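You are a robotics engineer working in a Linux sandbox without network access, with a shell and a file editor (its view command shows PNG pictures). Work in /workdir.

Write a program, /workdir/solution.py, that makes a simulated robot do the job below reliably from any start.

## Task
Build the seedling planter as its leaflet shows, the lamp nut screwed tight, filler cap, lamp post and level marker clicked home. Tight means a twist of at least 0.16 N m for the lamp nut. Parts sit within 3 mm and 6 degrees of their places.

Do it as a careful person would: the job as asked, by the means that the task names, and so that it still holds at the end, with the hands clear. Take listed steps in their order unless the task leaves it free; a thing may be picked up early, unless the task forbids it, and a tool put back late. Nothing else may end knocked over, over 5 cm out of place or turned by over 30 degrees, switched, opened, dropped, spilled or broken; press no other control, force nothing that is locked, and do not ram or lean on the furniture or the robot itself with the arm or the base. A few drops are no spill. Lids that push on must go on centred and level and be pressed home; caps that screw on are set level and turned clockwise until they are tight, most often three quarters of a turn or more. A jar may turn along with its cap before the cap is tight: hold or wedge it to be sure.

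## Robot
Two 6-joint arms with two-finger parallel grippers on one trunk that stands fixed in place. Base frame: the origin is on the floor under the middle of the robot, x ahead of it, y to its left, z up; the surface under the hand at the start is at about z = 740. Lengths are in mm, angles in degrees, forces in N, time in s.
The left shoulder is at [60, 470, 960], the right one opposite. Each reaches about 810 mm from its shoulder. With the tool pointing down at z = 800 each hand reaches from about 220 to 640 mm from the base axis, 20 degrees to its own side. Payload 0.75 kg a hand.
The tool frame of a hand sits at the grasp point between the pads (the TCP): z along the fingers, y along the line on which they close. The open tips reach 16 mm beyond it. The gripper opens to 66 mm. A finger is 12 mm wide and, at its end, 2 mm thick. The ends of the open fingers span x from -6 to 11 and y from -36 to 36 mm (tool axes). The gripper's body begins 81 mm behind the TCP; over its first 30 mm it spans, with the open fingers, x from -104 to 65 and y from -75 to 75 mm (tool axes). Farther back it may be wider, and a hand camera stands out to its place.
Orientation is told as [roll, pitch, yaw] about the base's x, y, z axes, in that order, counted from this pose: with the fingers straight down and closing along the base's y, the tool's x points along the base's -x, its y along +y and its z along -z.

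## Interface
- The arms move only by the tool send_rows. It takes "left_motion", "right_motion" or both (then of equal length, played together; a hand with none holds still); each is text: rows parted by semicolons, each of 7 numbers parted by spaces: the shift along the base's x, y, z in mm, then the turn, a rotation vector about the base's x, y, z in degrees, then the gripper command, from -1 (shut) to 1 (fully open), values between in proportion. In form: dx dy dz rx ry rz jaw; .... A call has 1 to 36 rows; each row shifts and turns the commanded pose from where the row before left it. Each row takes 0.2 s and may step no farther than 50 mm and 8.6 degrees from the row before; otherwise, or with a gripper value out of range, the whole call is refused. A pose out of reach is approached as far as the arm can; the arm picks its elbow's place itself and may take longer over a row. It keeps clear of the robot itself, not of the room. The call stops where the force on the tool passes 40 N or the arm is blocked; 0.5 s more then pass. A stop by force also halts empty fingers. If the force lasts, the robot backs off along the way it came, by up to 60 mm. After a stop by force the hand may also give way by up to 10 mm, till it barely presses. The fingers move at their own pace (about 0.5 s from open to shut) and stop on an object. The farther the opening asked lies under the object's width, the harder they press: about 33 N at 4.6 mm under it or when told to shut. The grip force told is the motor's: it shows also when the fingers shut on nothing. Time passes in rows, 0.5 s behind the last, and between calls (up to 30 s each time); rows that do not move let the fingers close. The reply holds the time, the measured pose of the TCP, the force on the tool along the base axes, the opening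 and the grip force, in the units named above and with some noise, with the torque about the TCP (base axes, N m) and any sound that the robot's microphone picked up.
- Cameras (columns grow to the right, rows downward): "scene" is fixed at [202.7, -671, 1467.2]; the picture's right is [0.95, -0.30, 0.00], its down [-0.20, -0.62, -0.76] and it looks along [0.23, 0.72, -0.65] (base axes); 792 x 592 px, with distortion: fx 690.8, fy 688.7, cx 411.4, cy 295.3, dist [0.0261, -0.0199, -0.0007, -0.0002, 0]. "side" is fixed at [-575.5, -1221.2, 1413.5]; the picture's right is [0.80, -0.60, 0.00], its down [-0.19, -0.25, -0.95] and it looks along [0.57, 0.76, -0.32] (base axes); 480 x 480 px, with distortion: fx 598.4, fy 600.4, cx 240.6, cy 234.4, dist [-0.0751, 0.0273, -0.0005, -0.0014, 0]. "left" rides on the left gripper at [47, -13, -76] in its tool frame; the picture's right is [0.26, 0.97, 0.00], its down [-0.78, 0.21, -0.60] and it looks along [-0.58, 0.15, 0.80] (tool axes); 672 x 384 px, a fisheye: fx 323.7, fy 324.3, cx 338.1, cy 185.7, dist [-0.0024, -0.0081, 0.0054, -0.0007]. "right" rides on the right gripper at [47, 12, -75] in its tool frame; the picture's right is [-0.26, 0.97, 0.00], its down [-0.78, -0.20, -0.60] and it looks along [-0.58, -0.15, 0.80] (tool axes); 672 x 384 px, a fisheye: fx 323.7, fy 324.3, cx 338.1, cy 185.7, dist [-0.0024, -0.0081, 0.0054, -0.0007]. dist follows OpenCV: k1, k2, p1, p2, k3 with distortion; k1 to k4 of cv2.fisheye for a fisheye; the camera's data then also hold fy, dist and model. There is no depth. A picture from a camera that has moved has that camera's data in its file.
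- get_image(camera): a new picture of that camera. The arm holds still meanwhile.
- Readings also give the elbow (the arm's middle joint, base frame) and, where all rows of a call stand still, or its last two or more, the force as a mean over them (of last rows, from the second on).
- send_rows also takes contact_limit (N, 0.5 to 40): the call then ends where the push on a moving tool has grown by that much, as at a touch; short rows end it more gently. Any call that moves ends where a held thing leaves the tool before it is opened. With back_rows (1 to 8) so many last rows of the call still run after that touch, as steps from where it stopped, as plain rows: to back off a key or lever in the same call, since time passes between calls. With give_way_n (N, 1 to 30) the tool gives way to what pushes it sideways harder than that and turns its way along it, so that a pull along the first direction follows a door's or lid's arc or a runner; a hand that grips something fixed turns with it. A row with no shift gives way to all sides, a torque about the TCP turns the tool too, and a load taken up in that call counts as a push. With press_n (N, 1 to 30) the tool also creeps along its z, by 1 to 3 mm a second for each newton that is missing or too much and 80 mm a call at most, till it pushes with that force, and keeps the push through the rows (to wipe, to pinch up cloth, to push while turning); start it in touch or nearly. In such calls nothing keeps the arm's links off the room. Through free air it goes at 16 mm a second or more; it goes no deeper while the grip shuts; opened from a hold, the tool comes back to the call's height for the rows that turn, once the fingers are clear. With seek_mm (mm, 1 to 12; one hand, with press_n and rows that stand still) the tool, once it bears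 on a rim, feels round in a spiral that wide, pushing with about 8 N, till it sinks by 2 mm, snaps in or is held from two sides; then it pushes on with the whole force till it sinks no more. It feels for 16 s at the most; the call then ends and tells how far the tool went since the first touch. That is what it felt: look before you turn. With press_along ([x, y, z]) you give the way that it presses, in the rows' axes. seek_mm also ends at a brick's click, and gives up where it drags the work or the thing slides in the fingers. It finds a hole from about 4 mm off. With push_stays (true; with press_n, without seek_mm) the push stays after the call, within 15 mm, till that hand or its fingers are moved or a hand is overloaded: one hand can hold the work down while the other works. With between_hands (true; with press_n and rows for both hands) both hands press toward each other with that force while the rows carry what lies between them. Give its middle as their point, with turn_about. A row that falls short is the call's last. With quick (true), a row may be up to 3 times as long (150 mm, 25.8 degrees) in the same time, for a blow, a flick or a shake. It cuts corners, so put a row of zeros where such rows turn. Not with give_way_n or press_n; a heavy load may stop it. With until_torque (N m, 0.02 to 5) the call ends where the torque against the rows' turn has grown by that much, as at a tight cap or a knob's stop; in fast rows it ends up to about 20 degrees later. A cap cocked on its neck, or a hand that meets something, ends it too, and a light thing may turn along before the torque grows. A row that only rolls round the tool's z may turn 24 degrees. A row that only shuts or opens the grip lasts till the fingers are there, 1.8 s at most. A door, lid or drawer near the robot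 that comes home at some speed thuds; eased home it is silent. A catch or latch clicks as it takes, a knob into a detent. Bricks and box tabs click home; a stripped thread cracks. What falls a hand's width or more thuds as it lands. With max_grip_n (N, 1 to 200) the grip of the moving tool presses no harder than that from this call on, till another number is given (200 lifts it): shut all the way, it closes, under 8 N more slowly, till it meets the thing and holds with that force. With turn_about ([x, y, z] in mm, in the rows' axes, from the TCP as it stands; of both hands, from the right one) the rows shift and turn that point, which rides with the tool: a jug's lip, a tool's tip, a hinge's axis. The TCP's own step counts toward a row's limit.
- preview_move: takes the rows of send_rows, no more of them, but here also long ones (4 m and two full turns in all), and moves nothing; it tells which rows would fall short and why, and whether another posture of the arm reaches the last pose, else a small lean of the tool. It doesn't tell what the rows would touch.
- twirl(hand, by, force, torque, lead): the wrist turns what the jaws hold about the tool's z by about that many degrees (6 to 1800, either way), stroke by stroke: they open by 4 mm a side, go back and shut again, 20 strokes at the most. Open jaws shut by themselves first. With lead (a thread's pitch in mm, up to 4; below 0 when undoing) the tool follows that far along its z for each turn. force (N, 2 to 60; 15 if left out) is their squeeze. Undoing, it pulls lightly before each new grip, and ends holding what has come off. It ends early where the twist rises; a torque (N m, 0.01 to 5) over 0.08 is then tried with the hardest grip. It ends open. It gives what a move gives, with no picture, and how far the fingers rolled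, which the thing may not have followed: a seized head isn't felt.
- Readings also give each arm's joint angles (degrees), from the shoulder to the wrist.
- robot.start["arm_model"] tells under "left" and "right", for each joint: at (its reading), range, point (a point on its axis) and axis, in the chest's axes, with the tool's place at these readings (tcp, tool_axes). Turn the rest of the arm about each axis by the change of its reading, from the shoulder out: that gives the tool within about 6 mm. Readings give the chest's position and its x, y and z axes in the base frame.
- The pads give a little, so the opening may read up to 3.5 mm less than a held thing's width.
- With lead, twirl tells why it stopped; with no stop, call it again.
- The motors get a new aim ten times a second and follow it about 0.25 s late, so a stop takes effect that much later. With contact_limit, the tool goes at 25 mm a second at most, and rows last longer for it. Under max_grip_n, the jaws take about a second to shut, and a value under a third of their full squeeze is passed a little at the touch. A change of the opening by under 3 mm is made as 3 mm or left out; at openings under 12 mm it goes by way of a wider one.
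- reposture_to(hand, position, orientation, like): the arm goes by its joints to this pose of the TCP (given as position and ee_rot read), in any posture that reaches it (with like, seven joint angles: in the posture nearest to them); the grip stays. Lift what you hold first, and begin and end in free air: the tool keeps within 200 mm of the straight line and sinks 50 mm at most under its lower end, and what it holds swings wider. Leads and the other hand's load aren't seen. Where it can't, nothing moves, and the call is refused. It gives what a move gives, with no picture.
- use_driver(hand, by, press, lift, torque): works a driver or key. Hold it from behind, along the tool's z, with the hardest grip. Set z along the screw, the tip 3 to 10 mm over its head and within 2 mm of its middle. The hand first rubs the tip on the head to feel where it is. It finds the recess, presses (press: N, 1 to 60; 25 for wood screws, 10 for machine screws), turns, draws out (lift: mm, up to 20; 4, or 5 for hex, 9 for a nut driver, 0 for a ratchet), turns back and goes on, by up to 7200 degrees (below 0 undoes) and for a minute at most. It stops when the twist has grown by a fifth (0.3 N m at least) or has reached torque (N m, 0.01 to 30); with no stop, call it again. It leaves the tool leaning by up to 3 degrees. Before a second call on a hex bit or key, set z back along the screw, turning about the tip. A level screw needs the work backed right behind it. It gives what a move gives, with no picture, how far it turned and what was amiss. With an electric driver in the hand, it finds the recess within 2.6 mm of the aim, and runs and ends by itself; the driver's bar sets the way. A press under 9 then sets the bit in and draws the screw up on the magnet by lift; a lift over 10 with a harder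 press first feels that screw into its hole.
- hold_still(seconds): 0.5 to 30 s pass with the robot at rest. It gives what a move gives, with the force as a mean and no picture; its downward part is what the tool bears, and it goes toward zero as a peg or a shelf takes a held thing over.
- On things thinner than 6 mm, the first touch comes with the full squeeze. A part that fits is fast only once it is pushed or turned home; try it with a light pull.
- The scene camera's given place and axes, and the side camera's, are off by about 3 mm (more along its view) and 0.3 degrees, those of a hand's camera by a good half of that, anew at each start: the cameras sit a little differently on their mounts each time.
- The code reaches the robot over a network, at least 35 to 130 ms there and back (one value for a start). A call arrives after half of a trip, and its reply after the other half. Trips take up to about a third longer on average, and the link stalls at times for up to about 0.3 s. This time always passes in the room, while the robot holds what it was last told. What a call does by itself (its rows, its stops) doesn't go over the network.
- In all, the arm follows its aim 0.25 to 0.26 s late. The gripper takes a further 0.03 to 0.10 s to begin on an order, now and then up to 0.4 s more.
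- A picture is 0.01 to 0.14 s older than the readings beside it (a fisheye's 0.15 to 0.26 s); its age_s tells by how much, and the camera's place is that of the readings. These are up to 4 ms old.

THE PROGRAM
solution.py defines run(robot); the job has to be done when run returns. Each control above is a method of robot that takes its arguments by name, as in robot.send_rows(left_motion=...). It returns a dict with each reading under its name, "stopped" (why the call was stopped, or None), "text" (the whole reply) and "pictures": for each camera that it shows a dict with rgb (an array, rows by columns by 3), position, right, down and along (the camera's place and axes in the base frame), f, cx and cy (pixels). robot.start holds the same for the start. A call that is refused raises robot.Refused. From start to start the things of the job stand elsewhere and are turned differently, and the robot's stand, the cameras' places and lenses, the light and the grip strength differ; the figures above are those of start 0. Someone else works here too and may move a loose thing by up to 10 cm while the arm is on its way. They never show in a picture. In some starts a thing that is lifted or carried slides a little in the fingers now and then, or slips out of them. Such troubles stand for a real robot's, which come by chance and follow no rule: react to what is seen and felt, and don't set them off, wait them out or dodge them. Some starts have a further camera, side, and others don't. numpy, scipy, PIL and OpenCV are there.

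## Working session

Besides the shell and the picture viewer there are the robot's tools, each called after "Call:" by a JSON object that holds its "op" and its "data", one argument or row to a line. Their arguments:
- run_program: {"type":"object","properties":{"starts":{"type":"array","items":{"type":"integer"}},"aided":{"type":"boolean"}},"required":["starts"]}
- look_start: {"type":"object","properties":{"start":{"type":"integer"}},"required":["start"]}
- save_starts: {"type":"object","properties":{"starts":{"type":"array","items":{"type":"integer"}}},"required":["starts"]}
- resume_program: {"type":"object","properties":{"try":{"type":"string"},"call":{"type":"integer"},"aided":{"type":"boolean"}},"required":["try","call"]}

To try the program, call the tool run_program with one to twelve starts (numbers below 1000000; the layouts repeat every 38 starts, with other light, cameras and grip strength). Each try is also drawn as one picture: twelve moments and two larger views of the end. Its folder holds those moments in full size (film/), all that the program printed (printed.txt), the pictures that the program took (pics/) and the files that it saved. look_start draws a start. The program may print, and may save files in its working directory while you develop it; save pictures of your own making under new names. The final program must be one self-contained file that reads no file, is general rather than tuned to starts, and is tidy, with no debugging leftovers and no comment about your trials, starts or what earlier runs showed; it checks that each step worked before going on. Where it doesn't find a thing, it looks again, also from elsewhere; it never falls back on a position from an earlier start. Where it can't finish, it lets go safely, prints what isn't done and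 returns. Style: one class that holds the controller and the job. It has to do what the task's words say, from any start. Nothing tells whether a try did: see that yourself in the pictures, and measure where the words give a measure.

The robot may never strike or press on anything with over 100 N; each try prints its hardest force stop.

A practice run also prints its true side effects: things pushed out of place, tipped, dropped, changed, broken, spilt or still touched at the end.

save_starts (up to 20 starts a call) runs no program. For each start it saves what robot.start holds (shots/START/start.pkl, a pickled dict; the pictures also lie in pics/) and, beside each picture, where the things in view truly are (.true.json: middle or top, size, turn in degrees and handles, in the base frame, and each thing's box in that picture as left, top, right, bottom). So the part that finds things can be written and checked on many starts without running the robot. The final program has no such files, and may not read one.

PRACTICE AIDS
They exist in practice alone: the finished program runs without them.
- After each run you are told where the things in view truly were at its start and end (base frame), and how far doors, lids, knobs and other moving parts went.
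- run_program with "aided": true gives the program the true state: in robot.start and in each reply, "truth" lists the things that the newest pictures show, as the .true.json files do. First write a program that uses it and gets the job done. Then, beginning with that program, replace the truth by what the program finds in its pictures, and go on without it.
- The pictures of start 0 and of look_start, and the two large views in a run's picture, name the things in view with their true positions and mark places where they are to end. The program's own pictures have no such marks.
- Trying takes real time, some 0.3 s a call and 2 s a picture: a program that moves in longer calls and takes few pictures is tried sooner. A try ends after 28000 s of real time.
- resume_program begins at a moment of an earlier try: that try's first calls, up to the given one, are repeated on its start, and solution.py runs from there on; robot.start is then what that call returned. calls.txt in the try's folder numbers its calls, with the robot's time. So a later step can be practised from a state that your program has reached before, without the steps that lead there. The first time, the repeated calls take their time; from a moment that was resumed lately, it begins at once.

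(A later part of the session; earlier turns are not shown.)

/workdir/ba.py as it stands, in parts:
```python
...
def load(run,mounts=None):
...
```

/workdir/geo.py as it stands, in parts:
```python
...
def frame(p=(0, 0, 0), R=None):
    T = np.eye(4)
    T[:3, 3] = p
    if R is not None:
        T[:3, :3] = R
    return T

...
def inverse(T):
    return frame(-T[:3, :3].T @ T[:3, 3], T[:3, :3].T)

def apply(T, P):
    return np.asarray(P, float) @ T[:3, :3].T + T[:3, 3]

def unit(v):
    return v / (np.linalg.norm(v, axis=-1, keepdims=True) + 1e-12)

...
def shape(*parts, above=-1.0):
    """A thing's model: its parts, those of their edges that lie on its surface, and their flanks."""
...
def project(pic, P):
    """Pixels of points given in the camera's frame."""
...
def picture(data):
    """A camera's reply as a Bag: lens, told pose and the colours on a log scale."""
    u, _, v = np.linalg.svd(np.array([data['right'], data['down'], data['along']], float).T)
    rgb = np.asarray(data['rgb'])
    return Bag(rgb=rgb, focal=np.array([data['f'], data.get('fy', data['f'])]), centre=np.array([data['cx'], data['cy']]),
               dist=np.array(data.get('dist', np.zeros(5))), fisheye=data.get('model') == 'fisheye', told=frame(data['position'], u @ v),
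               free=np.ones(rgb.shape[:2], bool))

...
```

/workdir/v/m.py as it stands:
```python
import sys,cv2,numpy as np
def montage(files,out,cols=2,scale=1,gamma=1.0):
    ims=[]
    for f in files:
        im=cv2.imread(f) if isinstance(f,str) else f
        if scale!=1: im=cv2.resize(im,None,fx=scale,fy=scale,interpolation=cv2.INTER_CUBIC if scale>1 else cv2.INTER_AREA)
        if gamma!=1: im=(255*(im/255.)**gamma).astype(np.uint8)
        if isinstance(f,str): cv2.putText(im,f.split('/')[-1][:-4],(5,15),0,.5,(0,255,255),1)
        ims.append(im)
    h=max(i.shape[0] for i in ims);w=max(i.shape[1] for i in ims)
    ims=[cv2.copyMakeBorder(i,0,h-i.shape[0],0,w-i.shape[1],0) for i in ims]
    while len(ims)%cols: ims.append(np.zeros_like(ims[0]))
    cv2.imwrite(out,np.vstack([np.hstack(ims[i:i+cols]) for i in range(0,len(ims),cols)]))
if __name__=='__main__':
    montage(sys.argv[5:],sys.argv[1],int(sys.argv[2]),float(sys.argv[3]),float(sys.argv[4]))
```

```bash
cd /workdir && cat > v/k8.py <<'E'
import sys;sys.path.insert(0,'/workdir')
import pickle,numpy as np,kin
np.set_printoptions(precision=1,suppress=True,linewidth=220)
log=pickle.load(open(f'runs/006_start1/log.pkl','rb'));t=0
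for h in('right',):
    A=kin.Arm(log[0]['r']['arm_model'][h]);Rp=None
    for l in log:
        if l['tag']=='go' and l['h']==h:
            r=l['r'];R=kin.eul(r[h+'_ee_rot']);p=np.array(r[h+'_position'])
            print(l['cmd'][0].round(),'dp',p-l['cmd'][0],'dR',np.degrees(kin.lg(R@l['cmd'][1].T)),'turned',0 if Rp is None else round(np.degrees(np.linalg.norm(kin.lg(l['cmd'][1]@Rp.T)))),'dt %.1f'%(r['time_s']-t),r[h+'_contact_force'],r[h+'_ft_torque'],r['stopped']);Rp=l['cmd'][1]
        if 'time_s' in l['r']: t=l['r']['time_s']
print(log[-2]['r']['text'])
E
python v/k8.py; head -c 1500 runs/006_start1/calls.txt
```

```text
[ 300. -300. 1000.] dp [0.2 0.7 3. ] dR [-0.   0.5  0.2] turned 0 dt 1.8 [7.8, 6.5, 3.7] [-0.14, 0.26, -0.06] None
[ 519. -103.  887.] dp [-2.2 -4.1  0.5] dR [ 0.6  0.8 -0.1] turned 43 dt 2.8 [-15.2, -13.0, -1.2] [0.13, -0.24, -0.01] None
[493. -77. 895.] dp [ -1.8  -4.6 -17.4] dR [-0.7  2.3  0.3] turned 11 dt 1.3 [15.1, 13.0, -3.4] [-0.26, 0.19, 0.05] None
[557. -63. 895.] dp [-4.2 -2.5 -0. ] dR [0.5 0.9 0.6] turned 5 dt 1.4 [-18.5, -13.1, -1.1] [0.08, -0.25, -0.01] None
[557. -63. 895.] dp [-3.9 -2.4  0.2] dR [0.5 0.9 0.6] turned 0 dt 1.0 [-16.6, -11.9, -0.8] [0.07, -0.33, -0.03] None
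[ 427. -103.  880.] dp [ -0.2  -2.7 -13.7] dR [ 0.1  1.6 -0. ] turned 30 dt 1.4 [14.4, 13.6, -2.9] [0.22, -0.11, 0.01] None
[ 427. -103.  815.] dp [-0.1 -2.2  7.1] dR [0.9 0.3 0. ] turned 0 dt 1.2 [2.7, 3.0, 4.2] [-0.15, 0.26, 0.02] None
[ 427. -103.  880.] dp [ -4.1  -5.7 -17.9] dR [-0.8  2.2 -0. ] turned 0 dt 1.2 [-1.5, -1.7, -6.8] [0.21, -0.06, -0.02] None
[ 347. -150.  880.] dp [-1.1 -3.8 -5.2] dR [-0.8  1.   0.2] turned 45 dt 1.8 [8.6, 10.8, -2.1] [-0.18, 0.18, -0.12] None
[ 347. -150.  781.] dp [ 0.  -2.4  8.7] dR [ 0.7 -0.6  0.2] turned 0 dt 1.4 [2.3, 2.7, 4.4] [-0.25, 0.12, -0.12] None
[ 378. -154.  815.] dp [-4.1 -4.4  4.3] dR [0.4 0.8 0.2] turned 63 dt 2.6 [-9.9, -9.2, 1.8] [0.15, -0.25, 0.0] None
[ 419. -160.  786.] dp [-1.7 -1.3  8.4] dR [0.5 1.1 0.5] turned 28 dt 1.7 [3.3, 3.0, 4.3] [-0.18, 0.23, 0.15] None
[ 419. -160.  880.] dp [ -7.   -4.7 -12.6] dR [-0.7  3.   0.3] turned 0 dt 1.4 [-1.0, -1.0, -7.4] [0.17, -0.16, -0.04] None
[ 508. -170.  890.] dp [-3.7 -2.1  2.2] dR [0.6 0.  0.4] turned 82 dt 2.9 [-17.3, -11.2, -1.8] [0.17, -0.22, 0.03] None
[ 508. -170.  890.] dp [-3.3 -2.   2.5] dR [0.4 0.2 0.3] turned 0 dt 1.0 [-16.7, -11.2, -2.5] [0.28, -0.18, 0.0] None
[ 535. -201.  890.] dp [-3.2 -1.   1.7] dR [0.2 1.6 0.1] turned 80 dt 3.2 [-19.7, -10.8, -2.8] [0.12, -0.27, -0.02] None
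[ 535. -201.  890.] dp [-3.  -1.   1.8] dR [0.3 1.6 0.1] turned 0 dt 0.9 [-19.1, -10.9, -4.0] [0.13, -0.26, -0.06] None
[ 518. -323.  880.] dp [ -3.6  -1.5 -10.6] dR [0.2 2.9 0.7] turned 25 dt 1.5 [15.8, 2.5, -3.0] [-0.05, 0.23, 0.14] None
[ 518. -323.  816.] dp [-1.1 -0.9  7. ] dR [0.8 0.9 0.6] turned 0 dt 1.3 [4.0, 0.7, 5.3] [-0.02, 0.27, 0.19] None
[ 518. -323.  880.] dp [ -7.3  -1.6 -14.3] dR [0.6 3.2 0.4] turned 0 dt 1.1 [-1.9, -0.3, -7.3] [0.03, -0.19, -0.14] None
[ 557. -256.  880.] dp [-3.6 -3.7  2.6] dR [0.9 0.5 0.2] turned 56 dt 2.1 [-17.7, -7.3, -1.6] [0.12, -0.11, -0.02] None
[ 557. -256.  819.] dp [-0.4 -1.8  6.4] dR [0.8 0.1 0. ] turned 0 dt 1.2 [3.3, 0.9, 5.6] [-0.09, 0.29, -0.01] None
[ 557. -256.  880.] dp [ -6.1  -4.1 -19.9] dR [-0.2  2.7  0.1] turned 0 dt 1.1 [-1.9, -1.7, -6.6] [0.19, -0.16, 0.0] None
[ 489. -260.  880.] dp [-2.  -2.9 -8. ] dR [-0.1  1.6  0.4] turned 36 dt 1.6 [12.9, 6.6, -2.5] [-0.07, 0.21, -0.06] None
[ 489. -260.  786.] dp [ 0.  -1.9  7.5] dR [ 0.8 -0.4  0.4] turned 0 dt 1.5 [2.9, 1.8, 5.0] [-0.14, 0.26, -0.1] None
[ 489. -260.  880.] dp [ -5.8  -5.  -13.4] dR [-0.4  1.6  0.4] turned 0 dt 1.3 [-2.0, -0.3, -7.8] [0.11, -0.24, 0.07] None
[ 524. -184.  880.] dp [-3.6 -2.5  1.7] dR [-0.9 -0.5  0.4] turned 63 dt 2.3 [-18.0, -11.2, -1.3] [0.06, -0.26, 0.08] None
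[ 524. -184.  847.] dp [-0.6 -1.   6.2] dR [-0.5 -0.9  0.4] turned 0 dt 1.1 [4.5, 3.1, 4.2] [-0.21, 0.18, 0.04] None
[ 524. -184.  880.] dp [ -5.5  -4.4 -16.3] dR [-1.7  1.1  0.3] turned 0 dt 0.9 [-4.8, -2.3, -4.5] [0.05, -0.27, 0.02] None
[ 424. -371.  880.] dp [-2.4  0.1 -2.7] dR [ 0.3  0.9 -0.2] turned 60 dt 2.3 [12.6, 4.3, -2.3] [-0.11, 0.24, 0.04] None
[ 424. -371.  829.] dp [-1.  -0.7  8.1] dR [ 0.7 -0.5 -0.1] turned 0 dt 1.2 [1.6, 0.2, 3.8] [-0.06, 0.3, 0.01] None
[ 424. -371.  880.] dp [-6.5 -2.1 -7.1] dR [ 0.2  1.6 -0.1] turned 0 dt 1.1 [-2.0, -1.2, -7.5] [0.15, -0.22, -0.05] None
[ 366. -371.  880.] dp [-2.5 -1.6  1.3] dR [0.6 1.  0.1] turned 15 dt 1.2 [11.4, 2.9, -2.2] [-0.03, 0.28, -0.06] None
[ 366. -371.  795.] dp [ 0.3 -0.8 10.2] dR [ 1.1 -0.7  0.1] turned 0 dt 1.5 [2.9, 0.3, 5.4] [-0.11, 0.29, -0.06] None
[ 366. -371.  880.] dp [-5.7 -3.  -2.7] dR [0.3 1.  0.1] turned 0 dt 1.3 [-1.2, 0.1, -8.6] [0.01, -0.18, 0.08] None
[ 500. -389.  880.] dp [-7.4 -1.3  3.4] dR [0.5 0.8 0.7] turned 22 dt 1.4 [-9.9, -0.7, 1.1] [-0.12, 0.28, 0.06] None
[ 500. -389.  779.] dp [-0.4 -0.8 40.3] dR [ 0.4 -0.1  0.4] turned 0 dt 1.5 [2.5, -1.9, 3.9] [-0.01, 0.3, 0.11] None
[ 500. -389.  880.] dp [-6.4 -2.4 20.6] dR [0.1 1.8 0.2] turned 0 dt 1.7 [-2.1, -1.9, -8.0] [0.09, -0.17, -0.02] None
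[ 332. -280.  880.] dp [-3.3 -4.1 34.6] dR [ 0.5  1.  -0.7] turned 60 dt 2.2 [-7.3, -4.8, -3.0] [0.21, -0.13, -0.08] None
[ 332. -280.  811.] dp [-0.3 -0.7 40.9] dR [ 0.7  0.4 -0.5] turned 0 dt 1.2 [2.8, 1.1, 5.1] [-0.16, 0.24, -0.01] None
[ 332. -280.  880.] dp [-4.6 -3.2 26.1] dR [-0.3  2.1 -0.2] turned 0 dt 1.2 [-0.1, -0.2, -7.2] [0.2, -0.12, -0.04] None
[ 588. -317.  880.] dp [-8.3 -0.5 32. ] dR [0.1 1.2 0.8] turned 56 dt 2.2 [-12.7, -3.6, 0.7] [0.0, 0.29, 0.01] None
[ 588. -317.  863.] dp [-1.8  0.6 38.2] dR [0.5 0.  0.4] turned 0 dt 1.0 [3.1, 0.7, 5.7] [-0.01, 0.32, -0.05] None
[ 588. -317.  880.] dp [-6.8 -1.  18.5] dR [-0.1  1.8  0.4] turned 0 dt 1.0 [-4.9, -1.3, -5.1] [0.13, -0.27, -0.01] None
[ 615. -310.  923.] dp [-5.  -0.4 31.7] dR [0.3 0.4 0.4] turned 0 dt 1.0 [-14.4, -3.5, -1.1] [0.03, -0.19, 0.01] None
[ 615. -310.  923.] dp [-4.6 -0.3 31.9] dR [0.3 0.5 0.4] turned 0 dt 1.0 [-14.4, -4.3, -2.2] [0.06, -0.27, 0.01] None
[ 608. -372.  921.] dp [-4.  -0.5 31.9] dR [0.8 1.  0.3] turned 32 dt 1.8 [-18.4, -0.9, -2.7] [-0.15, -0.24, -0.09] None
[ 576. -270.  921.] dp [-3.3 -2.2 33.1] dR [0.2 0.2 0.5] turned 55 dt 2.3 [-14.5, -7.9, -3.4] [0.23, -0.21, 0.11] None
[ 631. -306. 1019.] dp [-5.   1.8 22.5] dR [ 0.4  0.5 -1.4] turned 27 dt 1.7 [-7.6, -2.2, -2.0] [-0.07, -0.12, -0.08] None
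time_s: 129.0
left_position: [299.2, 301.5, 1002.0]
left_ee_rot: [-0.2, -0.1, -0.1]
left_contact_force: [1.1, -1.4, 1.1]
left_ft_torque: [0.01, 0.01, 0.0]
left_finger_gap: 65.9
left_grip_force: 0.0
left_joint angles: [35.1, -11.4, 0.0, 113.8, 0.1, 77.4, 34.9]
left_elbow: [58.9, 470.8, 1265.9]
right_position: [626.0, -304.0, 1041.5]
right_ee_rot: [0.5, -14.6, 13.5]
right_contact_force: [-7.6, -2.2, -2.0]
right_ft_torque: [-0.07, -0.12, -0.08]
right_finger_gap: 65.9
right_grip_force: 0.0
right_joint angles: [16.4, 50.5, 0.0, 13.8, -0.3, 101.1, 2.7]
right_elbow: [317.9, -394.2, 1104.9]
right hand out of reach, approached as far as the arm can: row 4 (row 4: the arm is stretched; short by 7.0 mm and 1.0 degrees)
right joints allow a turn about the tool's z of: [170.0, -170.0]
chest position: [-0.1, -0.2, 960.2]
chest axes: [[1.0, 0.0, 0.0], [0.0, 1.0, 0.0], [0.0, 0.0, 1.0]]
1 1.8 s send_rows
2 4.2 s send_rows
3 4.3 s get_image
4 5.6 s send_rows
5 5.7 s get_image
6 7.1 s send_rows
7 7.2 s get_image
8 8.7 s send_rows
9 8.8 s get_image
10 10.7 s send_rows
11 10.8 s get_image
12 11.6 s send_rows
13 13.5 s send_rows
14 14.8 s send_rows
15 14.9 s get_image
16 17.3 s send_rows
17 17.4 s get_image
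18 18.5 s send_rows
19 22.5 s send_rows
20 23.7 s send_rows
21 23.8 s get_image
22 26.7 s send_rows
23 26.8 s get_image
24 27.8 s send_rows
25 29.8 s send_rows
26 30.9 s send_rows
27 31.0 s get_image
28 31.8 s send_rows
29 34.6 s send_rows
30 36.1 s send_rows
31 36.2 s get_image
32 37.6 s send_rows
33 40.6 s send_rows
34 42.1 s send_rows
35 42.2 s get_image
36 43.4 s send_rows
37 46.0 s send_rows
38 47.5 s send_rows
39 47.6 s get_image
40 48.9 s send_rows
41 51.2 s send_rows
42 52.6 s send_rows
43 52.7 s get_image
44 55.0 s send_rows
45 57.8 s send_rows
46 57.9 s get_image
47 59.1 s send_rows
48 59.3 s get_image
49 60.5 s send_rows
50 60.6 s get_image
51 61.5 s send_rows
52 62.9 s send_rows
53 64.1 s send_rows
54 64.2 s get_image
55 65.3 s send_rows
56 67.1 s send_rows
57 68.5 s send_rows
58 68.6 s get_image
59 71.1 s send_rows
60 71.2 s get_image
61 72.8 s send_rows
62 72.9 s get_image
63 74.2 s send_rows
64 77.1 s send_rows
65 78.1 s send_rows
66 78.2 s get_image
67 81.3 s send_rows
68 81.4 s get_image
69 82.2 s send_rows
70 83.7 s send_rows
71 85.0 s send_rows
72 85.1 s get_image
73 86.1 s send_rows
74 88.2 s send_rows
75 89.4 s send_rows
76 89.5 s get_imag
```

```bash
cd /workdir && python - <<'E'
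import pickle,glob
for f in glob.glob('runs/*/log.pkl'):
  log=pickle.load(open(f,'rb'))
  for l in log:
    if l['tag']=='go':
        x=[t for t in l['r']['text'].split('\n') if not t.startswith(('time_s','left_','right_','chest')) and 'joints allow' not in t]
        if x: print(f,l['cmd'][0].round(),x)
print(l['r'].keys()); print([k for k in log[-2]['r']])
E
```

```text
Traceback (most recent call last):
  File "<stdin>", line 5, in <module>
TypeError: tuple indices must be integers or slices, not str
```

```bash
cd /workdir && python - <<'E'
import pickle,glob
for f in ['runs/005_start1/log.pkl','runs/006_start1/log.pkl']:
  log=pickle.load(open(f,'rb'))
  for l in log:
    if l['tag']=='go':
        x=[t for t in l['r']['text'].split('\n') if not t.startswith(('time_s','left_','right_','chest')) and 'joints allow' not in t]
        if x: print(f[5:8],l['cmd'][0].round(),l['r'][l['h']+'_joint angles'],x, [k for k in l['r'] if 'reach' in k])
print([k for k in log[-2]['r']])
E
```

```text
006 [ 500. -389.  779.] [10.1, 18.9, 0.0, 124.6, 19.0, 1.4, -19.1] ["right hand out of reach, approached as far as the arm can: row 3 (row 3: the arm can't take that pose from this posture; short by 31.0 mm and 0.0 degrees)"] ['right hand out of reach, approached as far as the arm can']
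006 [ 631. -306. 1019.] [16.4, 50.5, 0.0, 13.8, -0.3, 101.1, 2.7] ['right hand out of reach, approached as far as the arm can: row 4 (row 4: the arm is stretched; short by 7.0 mm and 1.0 degrees)'] ['right hand out of reach, approached as far as the arm can']
['stopped', 'text', 'time_s', 'left_position', 'left_ee_rot', 'left_contact_force', 'left_ft_torque', 'left_finger_gap', 'left_grip_force', 'left_joint angles', 'left_elbow', 'right_position', 'right_ee_rot', 'right_contact_force', 'right_ft_torque', 'right_finger_gap', 'right_grip_force', 'right_joint angles', 'right_elbow', 'right hand out of reach, approached as far as the arm can', "right joints allow a turn about the tool's z of", 'chest position', 'chest axes', 'truth', 'pictures']
```

```bash
cd /workdir && cat > v/k7.py <<'E'
import sys;sys.path.insert(0,'/workdir')
import pickle,numpy as np,kin
np.set_printoptions(precision=2,suppress=True,linewidth=220)
for run in('005','006'):
  log=pickle.load(open(f'runs/{run}_start1/log.pkl','rb'))
  for h in('left','right'):
    A=kin.Arm(log[0]['r']['arm_model'][h]);rows=[];qp=None
    for l in log:
        if l['tag']=='go' and l['h']==h:
            r=l['r']
            if 'out of reach' in r['text']: break
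            q=A.ik(np.array(r[h+'_position']),kin.eul(r[h+'_ee_rot']),np.array(r[h+'_joint angles'])[kin.J])[0];qc=A.ik(*l['cmd'],q)[0]
            p,R,P,Ax=A.fk(q,True);F=np.array(r[h+'_contact_force'])/1000;M=np.array(r[h+'_ft_torque'])
            tau=np.r_[[Ax[j]@(np.cross(P[4]-P[j],F)) for j in range(3)],Ax[3:]@M]
            if qp is not None: rows.append(np.r_[q,q-qp,qc-q,tau])
            qp=q
    if len(rows)<10: continue
    R=np.array(rows);print(run,h,len(R))
    for j in range(6):
        d=R[:,12+j];t=R[:,18+j];k=np.polyfit(t,d,1);up=R[:,6+j]>1;dn=R[:,6+j]<-1
        print(j,'deg/tau',k,'res',np.std(d-np.polyval(k,t)).round(3),'up',np.median(d[up]).round(2),d[up].std().round(2),'tau',np.median(t[up]).round(2),'down',np.median(d[dn]).round(2),d[dn].std().round(2),'tau',np.median(t[dn]).round(2))
    if run=='006': print(R[:,[1,2,4,7,8,10,13,14,16,19,20,22]][:22])
E
python v/k7.py 2>&1 | grep -v Warn
```

```text
005 left 80
0 deg/tau [-0.11 -0.03] res 0.294 up -0.25 0.26 tau -0.35 down -0.07 0.49 tau 0.24
1 deg/tau [-0.46  0.28] res 0.373 up 0.6 0.56 tau -1.47 down -1.02 0.6 tau 2.89
2 deg/tau [-0.21 -0.65] res 0.447 up -0.1 0.44 tau -1.53 down -0.81 0.65 tau 2.11
3 deg/tau [-1.57 -0.07] res 0.656 up -0.9 1.23 tau -0.06 down 0.23 0.63 tau 0.06
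4 deg/tau [-0.42  0.03] res 0.563 up -0.11 0.77 tau -0.36 down -0.34 0.54 tau 0.31
5 deg/tau [-1.76 -0.02] res 0.571 up -0.64 0.84 tau -0.01 down 0.32 0.76 tau 0.02
006 left 28
0 deg/tau [0.2  0.17] res 0.209 up 0.1 0.18 tau -0.25 down 0.13 0.14 tau 0.35
1 deg/tau [-0.44 -0.07] res 0.465 up 1.12 0.42 tau -2.17 down -1.34 0.55 tau 3.15
2 deg/tau [-0.17 -0.54] res 0.73 up -0.28 0.56 tau -1.67 down -1.17 0.76 tau 2.03
3 deg/tau [-5.98 -0.43] res 1.615 up -0.82 2.2 tau -0.06 down -0.36 1.52 tau 0.03
4 deg/tau [-0.46 -0.13] res 1.03 up 0.46 1.03 tau -0.3 down -0.12 0.99 tau 0.35
5 deg/tau [6.91 0.46] res 1.445 up 0.38 1.36 tau -0.0 down 0.33 1.7 tau -0.02
[[ 37.08  78.14  42.22  -7.2   23.92 -29.57  -2.03  -0.31  -0.06   3.5   -1.68   0.36]
 [ 49.1   50.09  56.19  12.02 -28.06  13.98   0.64  -1.69   0.95  -2.26   1.49  -0.31]
 [ 49.39  57.3   45.85   0.3    7.21 -10.35  -2.18  -0.12  -0.17   3.19  -1.41   0.39]
 [ 34.75  71.98  64.7  -14.64  14.68  18.85  -1.45  -1.14   1.31   3.99  -1.08  -0.38]
 [ 34.73  71.98  64.77  -0.02   0.     0.08  -1.43  -1.14   1.23   4.33  -0.67  -0.38]
 [ 26.19  90.57  64.56  -8.54  18.59  -0.22  -1.34  -0.28   0.35   2.88  -1.52  -0.2 ]
 [ 28.75  94.21  56.25   2.56   3.64  -8.3    1.21  -0.71   0.32  -2.57  -1.92   0.38]
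 [ 26.47 104.88  47.63  -2.28  10.67  -8.62  -1.48   0.61  -1.51   3.15  -1.07  -0.28]
 [ 20.17 102.39  56.83  -6.29  -2.49   9.2   -1.85  -0.05  -1.4    3.22   1.97  -0.29]
 [ 22.3   93.94  63.28   2.13  -8.45   6.45   1.07  -1.23   0.63  -1.37   2.45  -0.36]
 [ 27.61  96.5   55.14   5.31   2.56  -8.14   1.19  -0.52   0.07  -2.27  -1.85   0.39]
 [ 19.49 115.84  26.59  -8.13  19.34 -28.55  -1.04  -0.25   0.02   2.95  -1.78   0.35]
 [ 13.22 114.03  34.92  -6.26  -1.82   8.32  -0.98  -1.11   0.5    3.18   2.26  -0.27]
 [ 33.93  74.45  72.2   20.71 -39.58  37.28   0.3   -0.28  -0.58  -1.56   2.1   -0.21]
 [ 35.18  74.09  71.17   1.25  -0.35  -1.03   0.02   1.16  -1.6   -2.08  -1.74   0.35]
 [ 35.09  74.21  72.42  -0.09   0.11   1.25  -0.85  -0.04  -0.8    0.21   2.01  -0.38]
 [ 37.15  69.55  66.57   2.06  -4.66  -5.85   1.04  -1.84   1.15  -2.37   1.55   0.02]
 [ 42.83  73.32  56.57   5.68   3.77 -10.     1.18  -1.28   1.12  -2.46  -1.86   0.35]
 [ 39.57  69.85  66.23  -3.26  -3.47   9.66  -1.38  -2.14   1.49   4.     2.43  -0.37]
 [ 31.12  82.99  59.52  -8.45  13.14  -6.72  -0.47  -0.08  -1.3   -0.3    2.21  -0.28]
 [ 36.91  85.83  50.75   5.79   2.85  -8.77   0.34   0.41  -1.76  -2.41  -2.07   0.34]
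 [ 33.15  82.82  59.66  -3.76  -3.01   8.91  -2.5    0.09  -1.45   3.99   2.48  -0.33]]
006 right 35
0 deg/tau [-0.33  0.39] res 0.243 up 0.58 0.33 tau -0.23 down 0.41 0.12 tau 0.26
1 deg/tau [-0.45  0.33] res 0.576 up 1.19 0.54 tau -1.76 down -1.04 0.72 tau 2.91
2 deg/tau [-0.21 -0.63] res 0.722 up -0.36 0.58 tau -1.65 down -1.3 0.72 tau 1.91
3 deg/tau [-0.74 -0.99] res 1.094 up -0.94 1.42 tau -0.08 down -1.19 0.89 tau 0.07
4 deg/tau [-1.05 -0.35] res 0.903 up 0.23 0.93 tau -0.24 down -0.35 0.9 tau 0.29
5 deg/tau [-1.98  1.06] res 1.092 up 1.07 1.02 tau 0.03 down 1.04 1.41 tau -0.05
[[ 40.56  62.62  62.11  51.25 -50.21 -16.2    0.87  -1.45   0.35  -1.77   1.72  -0.27]
 [ 35.56  75.55  46.21  -5.    12.93 -15.9   -1.53  -0.23  -0.46   3.73  -1.2    0.31]
 [ 42.83  60.8   47.2    7.27 -14.74   0.99   0.87  -1.53   0.13  -1.87   1.92  -0.25]
 [ 42.89  60.65  47.29   0.06  -0.15   0.09   0.81  -1.38   0.04  -1.79   1.67  -0.31]
 [ 38.89  68.59  73.68  -4.     7.94  26.39  -1.26  -0.47   0.61   3.61  -0.96  -0.23]
 [ 41.29  73.18  65.11   2.4    4.59  -8.57   1.27  -0.92   0.11  -1.92  -1.65   0.29]
 [ 38.9   69.43  73.84  -2.39  -3.75   8.74  -1.27  -1.31   0.45   3.3    2.15  -0.19]
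 [ 15.92 108.25  47.4  -22.99  38.81 -26.44  -0.42  -0.28  -0.17   2.24  -1.8    0.26]
 [ 26.21 112.79  32.45  10.3    4.54 -14.95   1.79  -1.18   0.33  -1.63  -1.66   0.29]
 [ 29.26  96.09  54.94   3.05 -16.7   22.5    1.27  -1.3   -0.22  -1.59   1.9   -0.28]
 [ 30.85 102.21  36.27   1.59   6.12 -18.67   1.     0.15  -2.19  -1.73  -1.85   0.3 ]
 [ 22.55  99.22  48.71  -8.31  -2.99  12.44  -1.29  -0.42  -1.51   3.01   2.11  -0.22]
 [ 40.39  60.73  78.59  17.84 -38.49  29.88   1.44  -2.19   1.09  -1.76   1.72  -0.28]
 [ 40.7   60.1   79.18   0.31  -0.63   0.59   1.12  -1.56   0.5   -1.32   1.87  -0.3 ]
 [ 43.58  55.01  82.75   2.88  -5.09   3.57  -0.27   0.8   -1.84  -1.42   1.84  -0.29]
 [ 43.56  55.02  82.69  -0.02   0.01  -0.06  -0.25   0.79  -1.78  -0.71   2.17  -0.29]
 [ 27.88  91.4   59.17 -15.69  36.38 -23.52  -2.     1.17  -2.4    2.81  -1.56   0.26]
 [ 32.09  94.63  50.98   4.21   3.23  -8.19   0.39   0.72  -2.32  -2.21  -2.     0.32]
 [ 27.72  92.6   58.47  -4.37  -2.03   7.5   -1.85  -0.04  -1.7    3.13   2.18  -0.23]
 [ 41.57  60.48  78.13  13.85 -32.12  19.65   1.19  -1.68   0.36  -1.48   1.67  -0.15]
 [ 45.94  63.7   70.21   4.37   3.21  -7.91   0.91  -0.44  -0.27  -2.8   -1.92   0.3 ]
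 [ 44.28  59.92  78.38  -1.66  -3.78   8.17  -1.52  -1.12   0.11   3.34   2.1   -0.22]]
```

```bash
cd /workdir && cat > v/k9.py <<'E'
import sys;sys.path.insert(0,'/workdir')
import pickle,numpy as np,kin
from scipy.optimize import least_squares
np.set_printoptions(precision=2,suppress=True,linewidth=220)
for run,h in(('005','left'),('006','left'),('006','right')):
    log=pickle.load(open(f'runs/{run}_start1/log.pkl','rb'))
    A=kin.Arm(log[0]['r']['arm_model'][h]);rows=[]
    print(run,h,log[0]['r'][h+'_position'],log[0]['r'][h+'_ee_rot'])
    for l in log:
        if l['tag']=='go' and l['h']==h:
            r=l['r']
            if 'out of reach' in r['text']: break
            q=A.ik(np.array(r[h+'_position']),kin.eul(r[h+'_ee_rot']),np.array(r[h+'_joint angles'])[kin.J])[0];qc=A.ik(*l['cmd'],q)[0]
            p,R,P,Ax=A.fk(q,True);F=np.array(r[h+'_contact_force'])/1000;M=np.array(r[h+'_ft_torque'])
            tau=np.r_[[Ax[j]@(np.cross(P[4]-P[j],F)+M) for j in range(3)],Ax[3:]@M]
            rows.append((q,qc,tau,np.linalg.inv(A.jac(qc)),l['cmd'][1],np.array(r[h+'_joint angles'])[kin.J],p,R))
    def res(x):
        return np.array([qc+np.degrees(Ji@np.r_[x[:3],np.radians(x[3:6]+R@x[18:21])])-q+tau*x[6:12]-x[12:18] for q,qc,tau,Ji,R,qj,_,_ in rows])
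    r=least_squares(lambda x:np.r_[res(x).ravel(),x*.01],np.zeros(21));x=r.x
    print('dp',x[:3],'dR',x[3:6],'toolR',x[18:],'deg/Nm',x[6:12],'c',x[12:18],'res',res(x).std(0))
    print('q from pose - joint readings',np.mean([a[0]-a[5] for a in rows],0),np.std([a[0]-a[5] for a in rows],0))
    if run=='006': print(np.c_[res(x),[a[0] for a in rows]][:24])
E
python v/k9.py 2>&1 | grep -v Warn
```

```text
005 left [361.3, 210.6, 1060.3] [0.3, 0.5, -0.1]
dp [-1.15 -1.22  6.37] dR [-0.23  0.26 -0.07] toolR [ 0.63 -0.84  0.37] deg/Nm [0.26 0.43 0.27 1.76 0.66 2.  ] c [-0.01 -0.77 -0.39  0.38  0.06 -0.67] res [0.14 0.19 0.19 0.21 0.19 0.32]
q from pose - joint readings [ 0.01 -0.   -0.   -0.    0.    0.01] [0.03 0.04 0.05 0.04 0.05 0.05]
006 left [361.3, 210.6, 1060.3] [0.3, 0.5, -0.1]
dp [ 0.14 -0.59  8.57] dR [-0.27 -0.41  0.01] toolR [ 0.87 -0.56  1.49] deg/Nm [ 0.24  0.44  0.32  2.73  0.98 -0.06] c [ 0.   -1.24 -0.3   0.01 -0.01 -1.48] res [0.13 0.22 0.3  0.4  0.25 0.49]
q from pose - joint readings [ 0.01  0.   -0.02 -0.01  0.02 -0.  ] [0.04 0.05 0.06 0.06 0.06 0.08]
[[ -0.15  -0.09  -0.7   -0.1    0.52  -0.25  36.94  44.28  54.22   1.39  71.79  -3.5 ]
 [  0.11  -0.18   0.08  -0.07  -0.18   0.16  40.1   37.08  78.14   1.22  42.22  -0.77]
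 [ -0.01  -0.29  -0.39   0.21   0.18  -0.57  42.24  49.1   50.09   4.52  56.19  -9.16]
 [ -0.09  -0.51   0.71   0.35  -0.59  -0.    37.23  49.39  57.3   -0.48  45.85   1.91]
 [  0.01   0.01  -0.44   0.19  -0.05   0.04  46.96  34.75  71.98 -12.01  64.7   50.87]
 [  0.05   0.19  -0.31   0.09  -0.13   0.11  46.94  34.73  71.98 -11.91  64.77  50.8 ]
 [ -0.2   -0.18  -0.25   0.14   0.05  -0.36  42.32  26.19  90.57   0.61  64.56   2.01]
 [  0.01   0.08  -0.32  -0.23   0.44   0.02  42.15  28.75  94.21   0.93  56.25   1.48]
 [ -0.19   0.21  -0.03   0.26  -0.09  -0.62  29.59  26.47 104.88  19.93  47.63 -83.75]
 [ -0.35   0.09  -0.01   0.26   0.04  -0.15  29.54  20.17 102.39  17.77  56.83 -80.13]
 [  0.06   0.08   0.35   0.05  -0.28   0.25  48.72  22.3   93.94  -0.87  63.28  78.76]
 [ -0.06  -0.02   0.21  -0.02  -0.27   0.01  48.82  27.61  96.5   -0.76  55.14  79.1 ]
 [  0.02   0.2    0.12   0.09  -0.    -0.54  51.34  19.49 115.84  -7.52  26.59  17.35]
 [ -0.16   0.21   0.12   0.2    0.03  -0.73  51.28  13.22 114.03  -5.85  34.92  15.57]
 [ -0.07   0.11   0.05  -0.18   0.18  -0.3   45.19  33.93  74.45   1.31  72.2  -44.98]
 [ -0.06  -0.21   0.52  -0.    -0.33  -0.15  45.17  35.18  74.09   1.16  71.17 -45.17]
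 [ -0.02  -0.34   0.21   0.05  -0.2   -0.11  45.14  35.09  74.21   1.16  72.42 -45.17]
 [  0.14  -0.22   0.02  -0.15   0.13   0.46  58.85  37.15  69.55  -7.98  66.57  51.22]
 [  0.01  -0.13  -0.04  -0.08   0.21   0.27  58.98  42.83  73.32  -8.88  56.57  53.19]
 [  0.19  -0.    -0.12  -0.08   0.09   0.07  58.9   39.57  69.85  -8.24  66.23  51.62]
 [  0.04   0.03   0.1   -0.44  -0.15   0.07  38.59  31.12  82.99  21.56  59.52 -71.41]
 [  0.15  -0.07  -0.24  -0.57  -0.07   0.47  38.47  36.91  85.83  24.5   50.75 -76.55]
 [  0.04  -0.14   0.33  -0.35  -0.34   0.47  38.44  33.15  82.82  21.73  59.66 -71.81]
 [ -0.14  -0.     0.24   1.29  -0.07  -1.28  13.51   3.14 132.85  42.67  15.79 -55.52]]
006 right [337.9, -105.4, 1044.1] [-0.6, 0.5, 0.0]
dp [-0.5  -0.83 11.68] dR [-0.13  0.05 -0.02] toolR [-0.93 -0.74 -0.34] deg/Nm [ 0.3   0.43  0.35  1.36  1.05 -1.47] c [ 0.07 -1.17 -0.52 -0.13  0.56 -0.09] res [0.13 0.22 0.23 0.24 0.21 0.31]
q from pose - joint readings [ 0.01 -0.01  0.01 -0.01 -0.    0.01] [0.04 0.04 0.06 0.06 0.06 0.07]
[[ -0.16   0.31  -0.11   0.17   0.01  -0.26  35.2  -10.69 112.83   0.32  78.31  34.89]
 [ -0.04  -0.14  -0.25   0.     0.03  -0.4   38.    40.56  62.62   1.59  62.11  -2.34]
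 [  0.19   0.12   0.03  -0.25  -0.02   0.14  41.11  35.56  75.55   3.64  46.21  -5.97]
 [  0.06  -0.06  -0.3   -0.27  -0.06   0.18  37.93  42.83  60.8    6.32  47.2  -10.6 ]
 [  0.03  -0.11  -0.26  -0.33  -0.22   0.2   37.92  42.89  60.65   6.32  47.29 -10.6 ]
 [  0.2   -0.06  -0.12  -0.17   0.3    0.23  44.39  38.89  68.59   1.24  73.68   3.99]
 [  0.14   0.04  -0.1    0.15   0.09  -0.02  44.55  41.29  73.18   0.95  65.11   4.1 ]
 [  0.07  -0.19   0.15   0.11   0.18  -0.02  44.54  38.9   69.43   1.01  73.84   4.21]
 [  0.22  -0.02   0.05  -0.48  -0.08   0.43  55.21  15.92 108.25 -21.79  47.4   68.46]
 [  0.05   0.23  -0.1    0.45   0.1   -0.46  55.44  26.21 112.79 -31.74  32.45  81.  ]
 [ -0.1    0.02  -0.01   0.27  -0.02  -0.23  44.46  29.26  96.09   1.04  54.94 -16.39]
 [  0.01   0.12  -0.     0.06  -0.27  -0.06  34.43  30.85 102.21  26.3   36.27 -65.84]
 [ -0.15   0.06   0.    -0.1    0.     0.15  34.42  22.55  99.22  20.54  48.71 -57.78]
 [ -0.02   0.08  -0.43  -0.07   0.13   0.27  33.64  40.39  60.73   0.53  78.59  33.08]
 [ -0.09  -0.06   0.24   0.15  -0.49   0.1   33.64  40.7   60.1    0.47  79.18  33.21]
 [ -0.22  -0.23   0.31   0.25  -0.41  -0.37  29.28  43.58  55.01   0.9   82.75 -50.99]
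 [ -0.25   0.1    0.42   0.2   -0.35  -0.38  29.24  43.56  55.02   0.98  82.69 -51.04]
 [ -0.03  -0.17  -0.02   0.11   0.08   0.28   7.85  27.88  91.4   28.73  59.17 -86.92]
 [  0.03  -0.24  -0.17  -0.29   0.11   0.41   7.78  32.09  94.63  32.44  50.98 -92.87]
 [ -0.06  -0.06  -0.05  -0.37   0.26   0.61   7.75  27.72  92.6   29.42  58.47 -87.37]
 [  0.12   0.4   -0.61   0.15   0.35   0.15  22.73  41.57  60.48   1.    78.13  -7.73]
 [ -0.08  -0.55   0.08   0.26  -0.08  -0.22  22.85  45.94  63.7    0.87  70.21  -7.5 ]
 [ -0.12  -0.25   0.08   0.31   0.02  -0.05  22.83  44.28  59.92   0.9   78.38  -7.49]
 [  0.17  -0.18   0.32  -0.54  -0.39   0.55  29.63  21.04 100.53 -13.14  43.09  37.6 ]]
```

```bash
cd /workdir && cat > v/lay.py <<'E'
import json,glob,numpy as np,pickle,cv2
L={}
for s in range(38):
    th={}
    for f in glob.glob(f'shots/{s}/pics/*.true.json'):
        for t in json.load(open(f))['things']: th[(t['name'],round(t['centre'][0]),round(t['centre'][1]))]=t
    L[s]=list(th.values())
pickle.dump(L,open('v/layouts.pkl','wb'))
for n,sy in(('net pot',470),('seedling plug',470),('grow dome',-470)):
    d=[max(np.hypot(t['centre'][0]-60,t['centre'][1]-sy) for t in L[s] if t['name']==n) for s in L]
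    print(n,np.sort(d).round().astype(int).tolist())
    d=[min(np.hypot(t['centre'][0]-60,t['centre'][1]-sy) for t in L[s] if t['name']==n) for s in L];print(' min',min(d))
print([len(L[s]) for s in L])
ims=[]
for s in range(0,38,2):
    im=np.full((330,180,3),255,np.uint8);k=.27
    P=lambda x,y:(int((x-200)*k),int((650-y)*k))
    for t in L[s]:
        c={'net pot':(0,0,0),'seedling plug':(30,80,150),'grow dome':(200,150,0),'planter trough':(0,160,0)}.get(t['name'],(150,0,150))
        x,y=t['centre'][:2]
        if t['size'][0]>100: cv2.polylines(im,[np.array([P(*p) for p in cv2.boxPoints(((x,y),t['size'][:2],t['yaw']))])],True,c)
        else: cv2.circle(im,P(x,y),int(t['size'][0]/2*k+.5),c,-1)
    for sy in(470,-470): cv2.circle(im,P(60,sy),int(570*k),(200,200,200))
    cv2.putText(im,str(s),(2,320),0,.5,(0,0,255));im[:,0]=0;im[0]=0;ims.append(im)
ims.append(ims[0]*0)
cv2.imwrite('v/a.png',np.vstack([np.hstack(ims[:10]),np.hstack(ims[10:])]))
st=[pickle.load(open(f'shots/{s}/start.pkl','rb')) for s in range(38)]
print(np.array([s['chest position'] for s in st]).std(0),np.array([s['left_position']+s['right_position']+s['left_ee_rot']+s['right_ee_rot'] for s in st]).round(1)[:8])
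print(np.array([s['arm_model']['left']['point'][1]+s['arm_model']['right']['point'][1] for s in st]).std(0), set(t['foot_top_z'][0] for s in L for t in L[s]))
E
python v/lay.py
```

```text
net pot [593, 597, 600, 602, 603, 610, 610, 615, 618, 619, 625, 626, 629, 629, 634, 636, 638, 639, 644, 671, 681, 682, 682, 682, 684, 690, 693, 694, 717, 720, 721, 722, 724, 724, 725, 726, 734, 742]
 min 254.57808232446092
seedling plug [534, 534, 540, 560, 594, 607, 617, 618, 634, 643, 650, 651, 656, 657, 665, 666, 667, 670, 675, 676, 682, 683, 684, 688, 698, 699, 703, 703, 705, 707, 715, 716, 723, 729, 733, 735, 736, 737]
 min 240.03333101883996
grow dome [586, 595, 612, 617, 628, 637, 639, 641, 643, 652, 660, 664, 673, 678, 683, 686, 688, 693, 694, 698, 702, 702, 703, 706, 707, 709, 710, 715, 716, 718, 723, 734, 734, 735, 735, 736, 736, 737]
 min 279.5514263959317
[16, 16, 16, 16, 16, 16, 16, 16, 16, 16, 16, 16, 16, 16, 16, 16, 16, 16, 16, 16, 16, 16, 16, 16, 16, 16, 16, 16, 16, 16, 16, 16, 16, 16, 16, 16, 16, 16]
[0.08842262 0.1135245  0.09944444] [[ 3.5750e+02  2.1740e+02  1.0495e+03  2.8250e+02 -6.4700e+01  1.0484e+03
   5.0000e-01  5.0000e-01 -1.0000e-01 -7.0000e-01  4.0000e-01  0.0000e+00]
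 [ 3.6130e+02  2.1060e+02  1.0603e+03  3.3790e+02 -1.0540e+02  1.0441e+03
   3.0000e-01  5.0000e-01 -1.0000e-01 -6.0000e-01  5.0000e-01  0.0000e+00]
 [ 3.7200e+02  1.9260e+02  1.0317e+03  2.7150e+02 -1.0080e+02  1.0808e+03
   5.0000e-01  5.0000e-01  1.0000e-01 -6.0000e-01  3.0000e-01  1.0000e-01]
 [ 2.6280e+02  1.2440e+02  1.0707e+03  2.7830e+02 -8.1400e+01  1.0761e+03
   5.0000e-01  3.0000e-01  0.0000e+00 -7.0000e-01  3.0000e-01  1.0000e-01]
 [ 3.1840e+02  1.5470e+02  1.0311e+03  2.7110e+02 -1.0270e+02  1.0800e+03
   5.0000e-01  4.0000e-01 -1.0000e-01 -7.0000e-01  3.0000e-01  1.0000e-01]
 [ 3.6060e+02  2.1070e+02  9.9690e+02  3.2560e+02 -1.3910e+02  1.0034e+03
   4.0000e-01  6.0000e-01 -1.0000e-01 -5.0000e-01  4.0000e-01  0.0000e+00]
 [ 2.6540e+02  1.1790e+02  1.0867e+03  3.4480e+02 -8.0700e+01  1.0244e+03
   6.0000e-01  3.0000e-01  0.0000e+00 -5.0000e-01  4.0000e-01  1.0000e-01]
 [ 3.1300e+02  1.6550e+02  1.0645e+03  2.7910e+02 -7.9700e+01  1.0815e+03
   4.0000e-01  5.0000e-01  0.0000e+00 -7.0000e-01  2.0000e-01  0.0000e+00]]
[0. 0. 0. 0. 0. 0.] {740.0}
```

View /workdir/v/a.png

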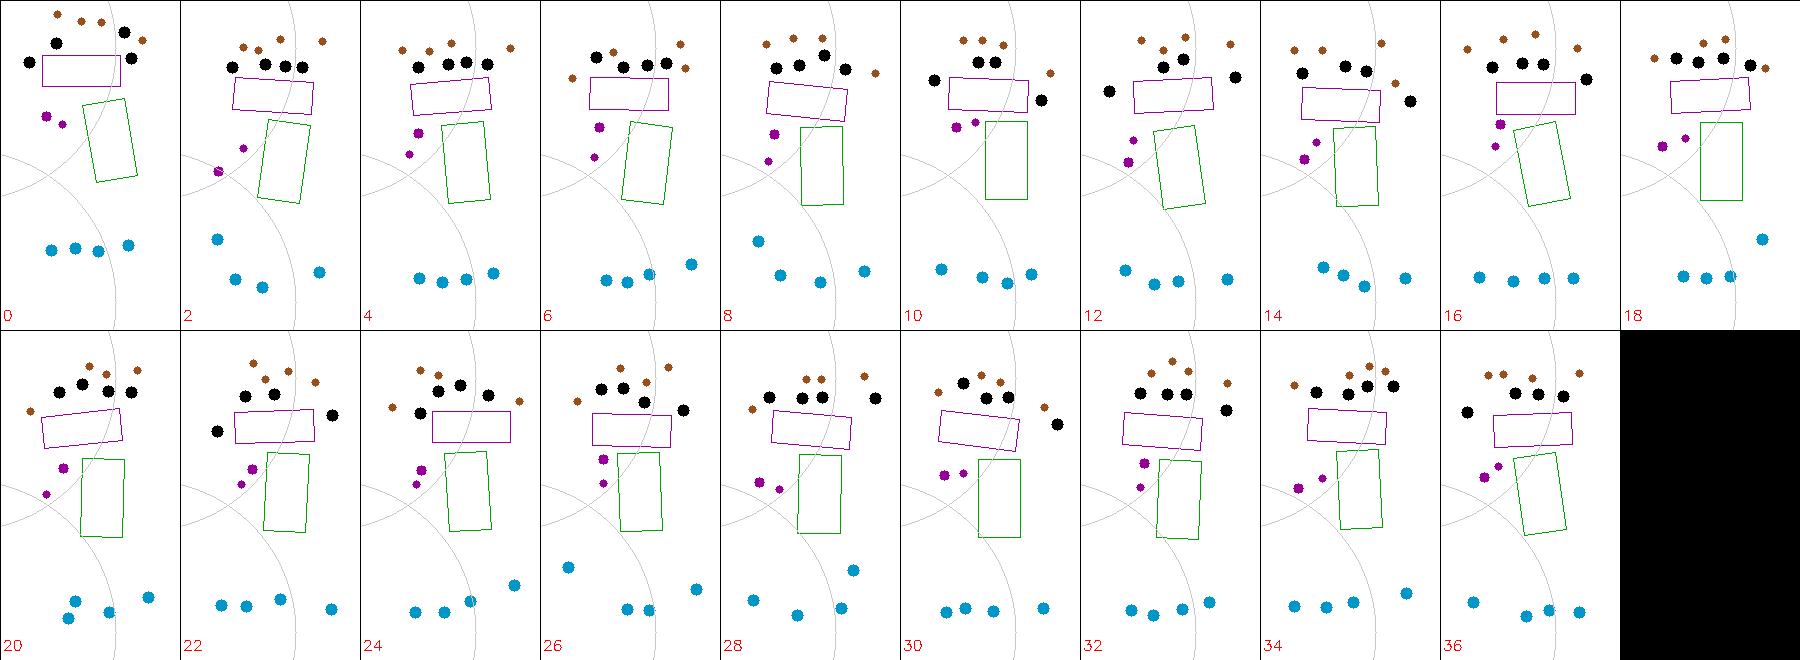

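```bash
cd /workdir && cat > v/hand.py <<'E'
import sys;sys.path.insert(0,'/workdir')
from ba import *
from m import montage
ims=[]
def view(p,T,name):
    C=p.told;c=apply(inverse(C),apply(T,[0,0,-90]));u=project(p,c);w=int(150*p.focal[0]/c[2]);x0,y0=int(u[0]-w),int(u[1]-w)
    if x0<-w*.3 or y0<-w*.3 or x0+1.7*w>p.rgb.shape[1] or y0+1.7*w>p.rgb.shape[0]: return
    s=400/(2*w);im=cv2.warpAffine((255*(p.rgb[:,:,::-1]/255.)**.5).astype(np.uint8),np.array([[s,0,-x0*s],[0,s,-y0*s]]),(400,400),flags=cv2.INTER_CUBIC)
    pr=lambda P:((project(p,apply(inverse(C)@T,P))-[x0,y0])*s).round().astype(np.int32)
    cv2.polylines(im,[pr([(65,75,-81),(65,-75,-81),(-104,-75,-81),(-104,75,-81)])],True,(0,255,255));cv2.polylines(im,[pr([(0,0,-200),(0,0,0),(30,0,0)]),pr([(0,35,16),(0,-35,16)])],False,(0,0,255))
    cv2.putText(im,name+str(apply(inverse(T),C[:3,3]).round(-1)),(3,15),0,.45,(0,255,255));ims.append((c[2],im,apply(inverse(T),C[:3,3])))
for s in range(38):
    st=pickle.load(open(f'shots/{s}/start.pkl','rb'))
    for cam in('scene','side'):
        for h in('left','right'): view(picture(st['pictures'][cam]),frame(st[h+'_position'],kin.eul(st[h+'_ee_rot'])),f'{s}{h[0]}')
ims=[i for i in ims if i[0]<1100];ims.sort(key=lambda i:abs(unit(i[2])[2]))
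print(len(ims));montage([i[1] for i in ims[:16]],'v/a.jpg',4)
E
python v/hand.py
```

```text
83
```

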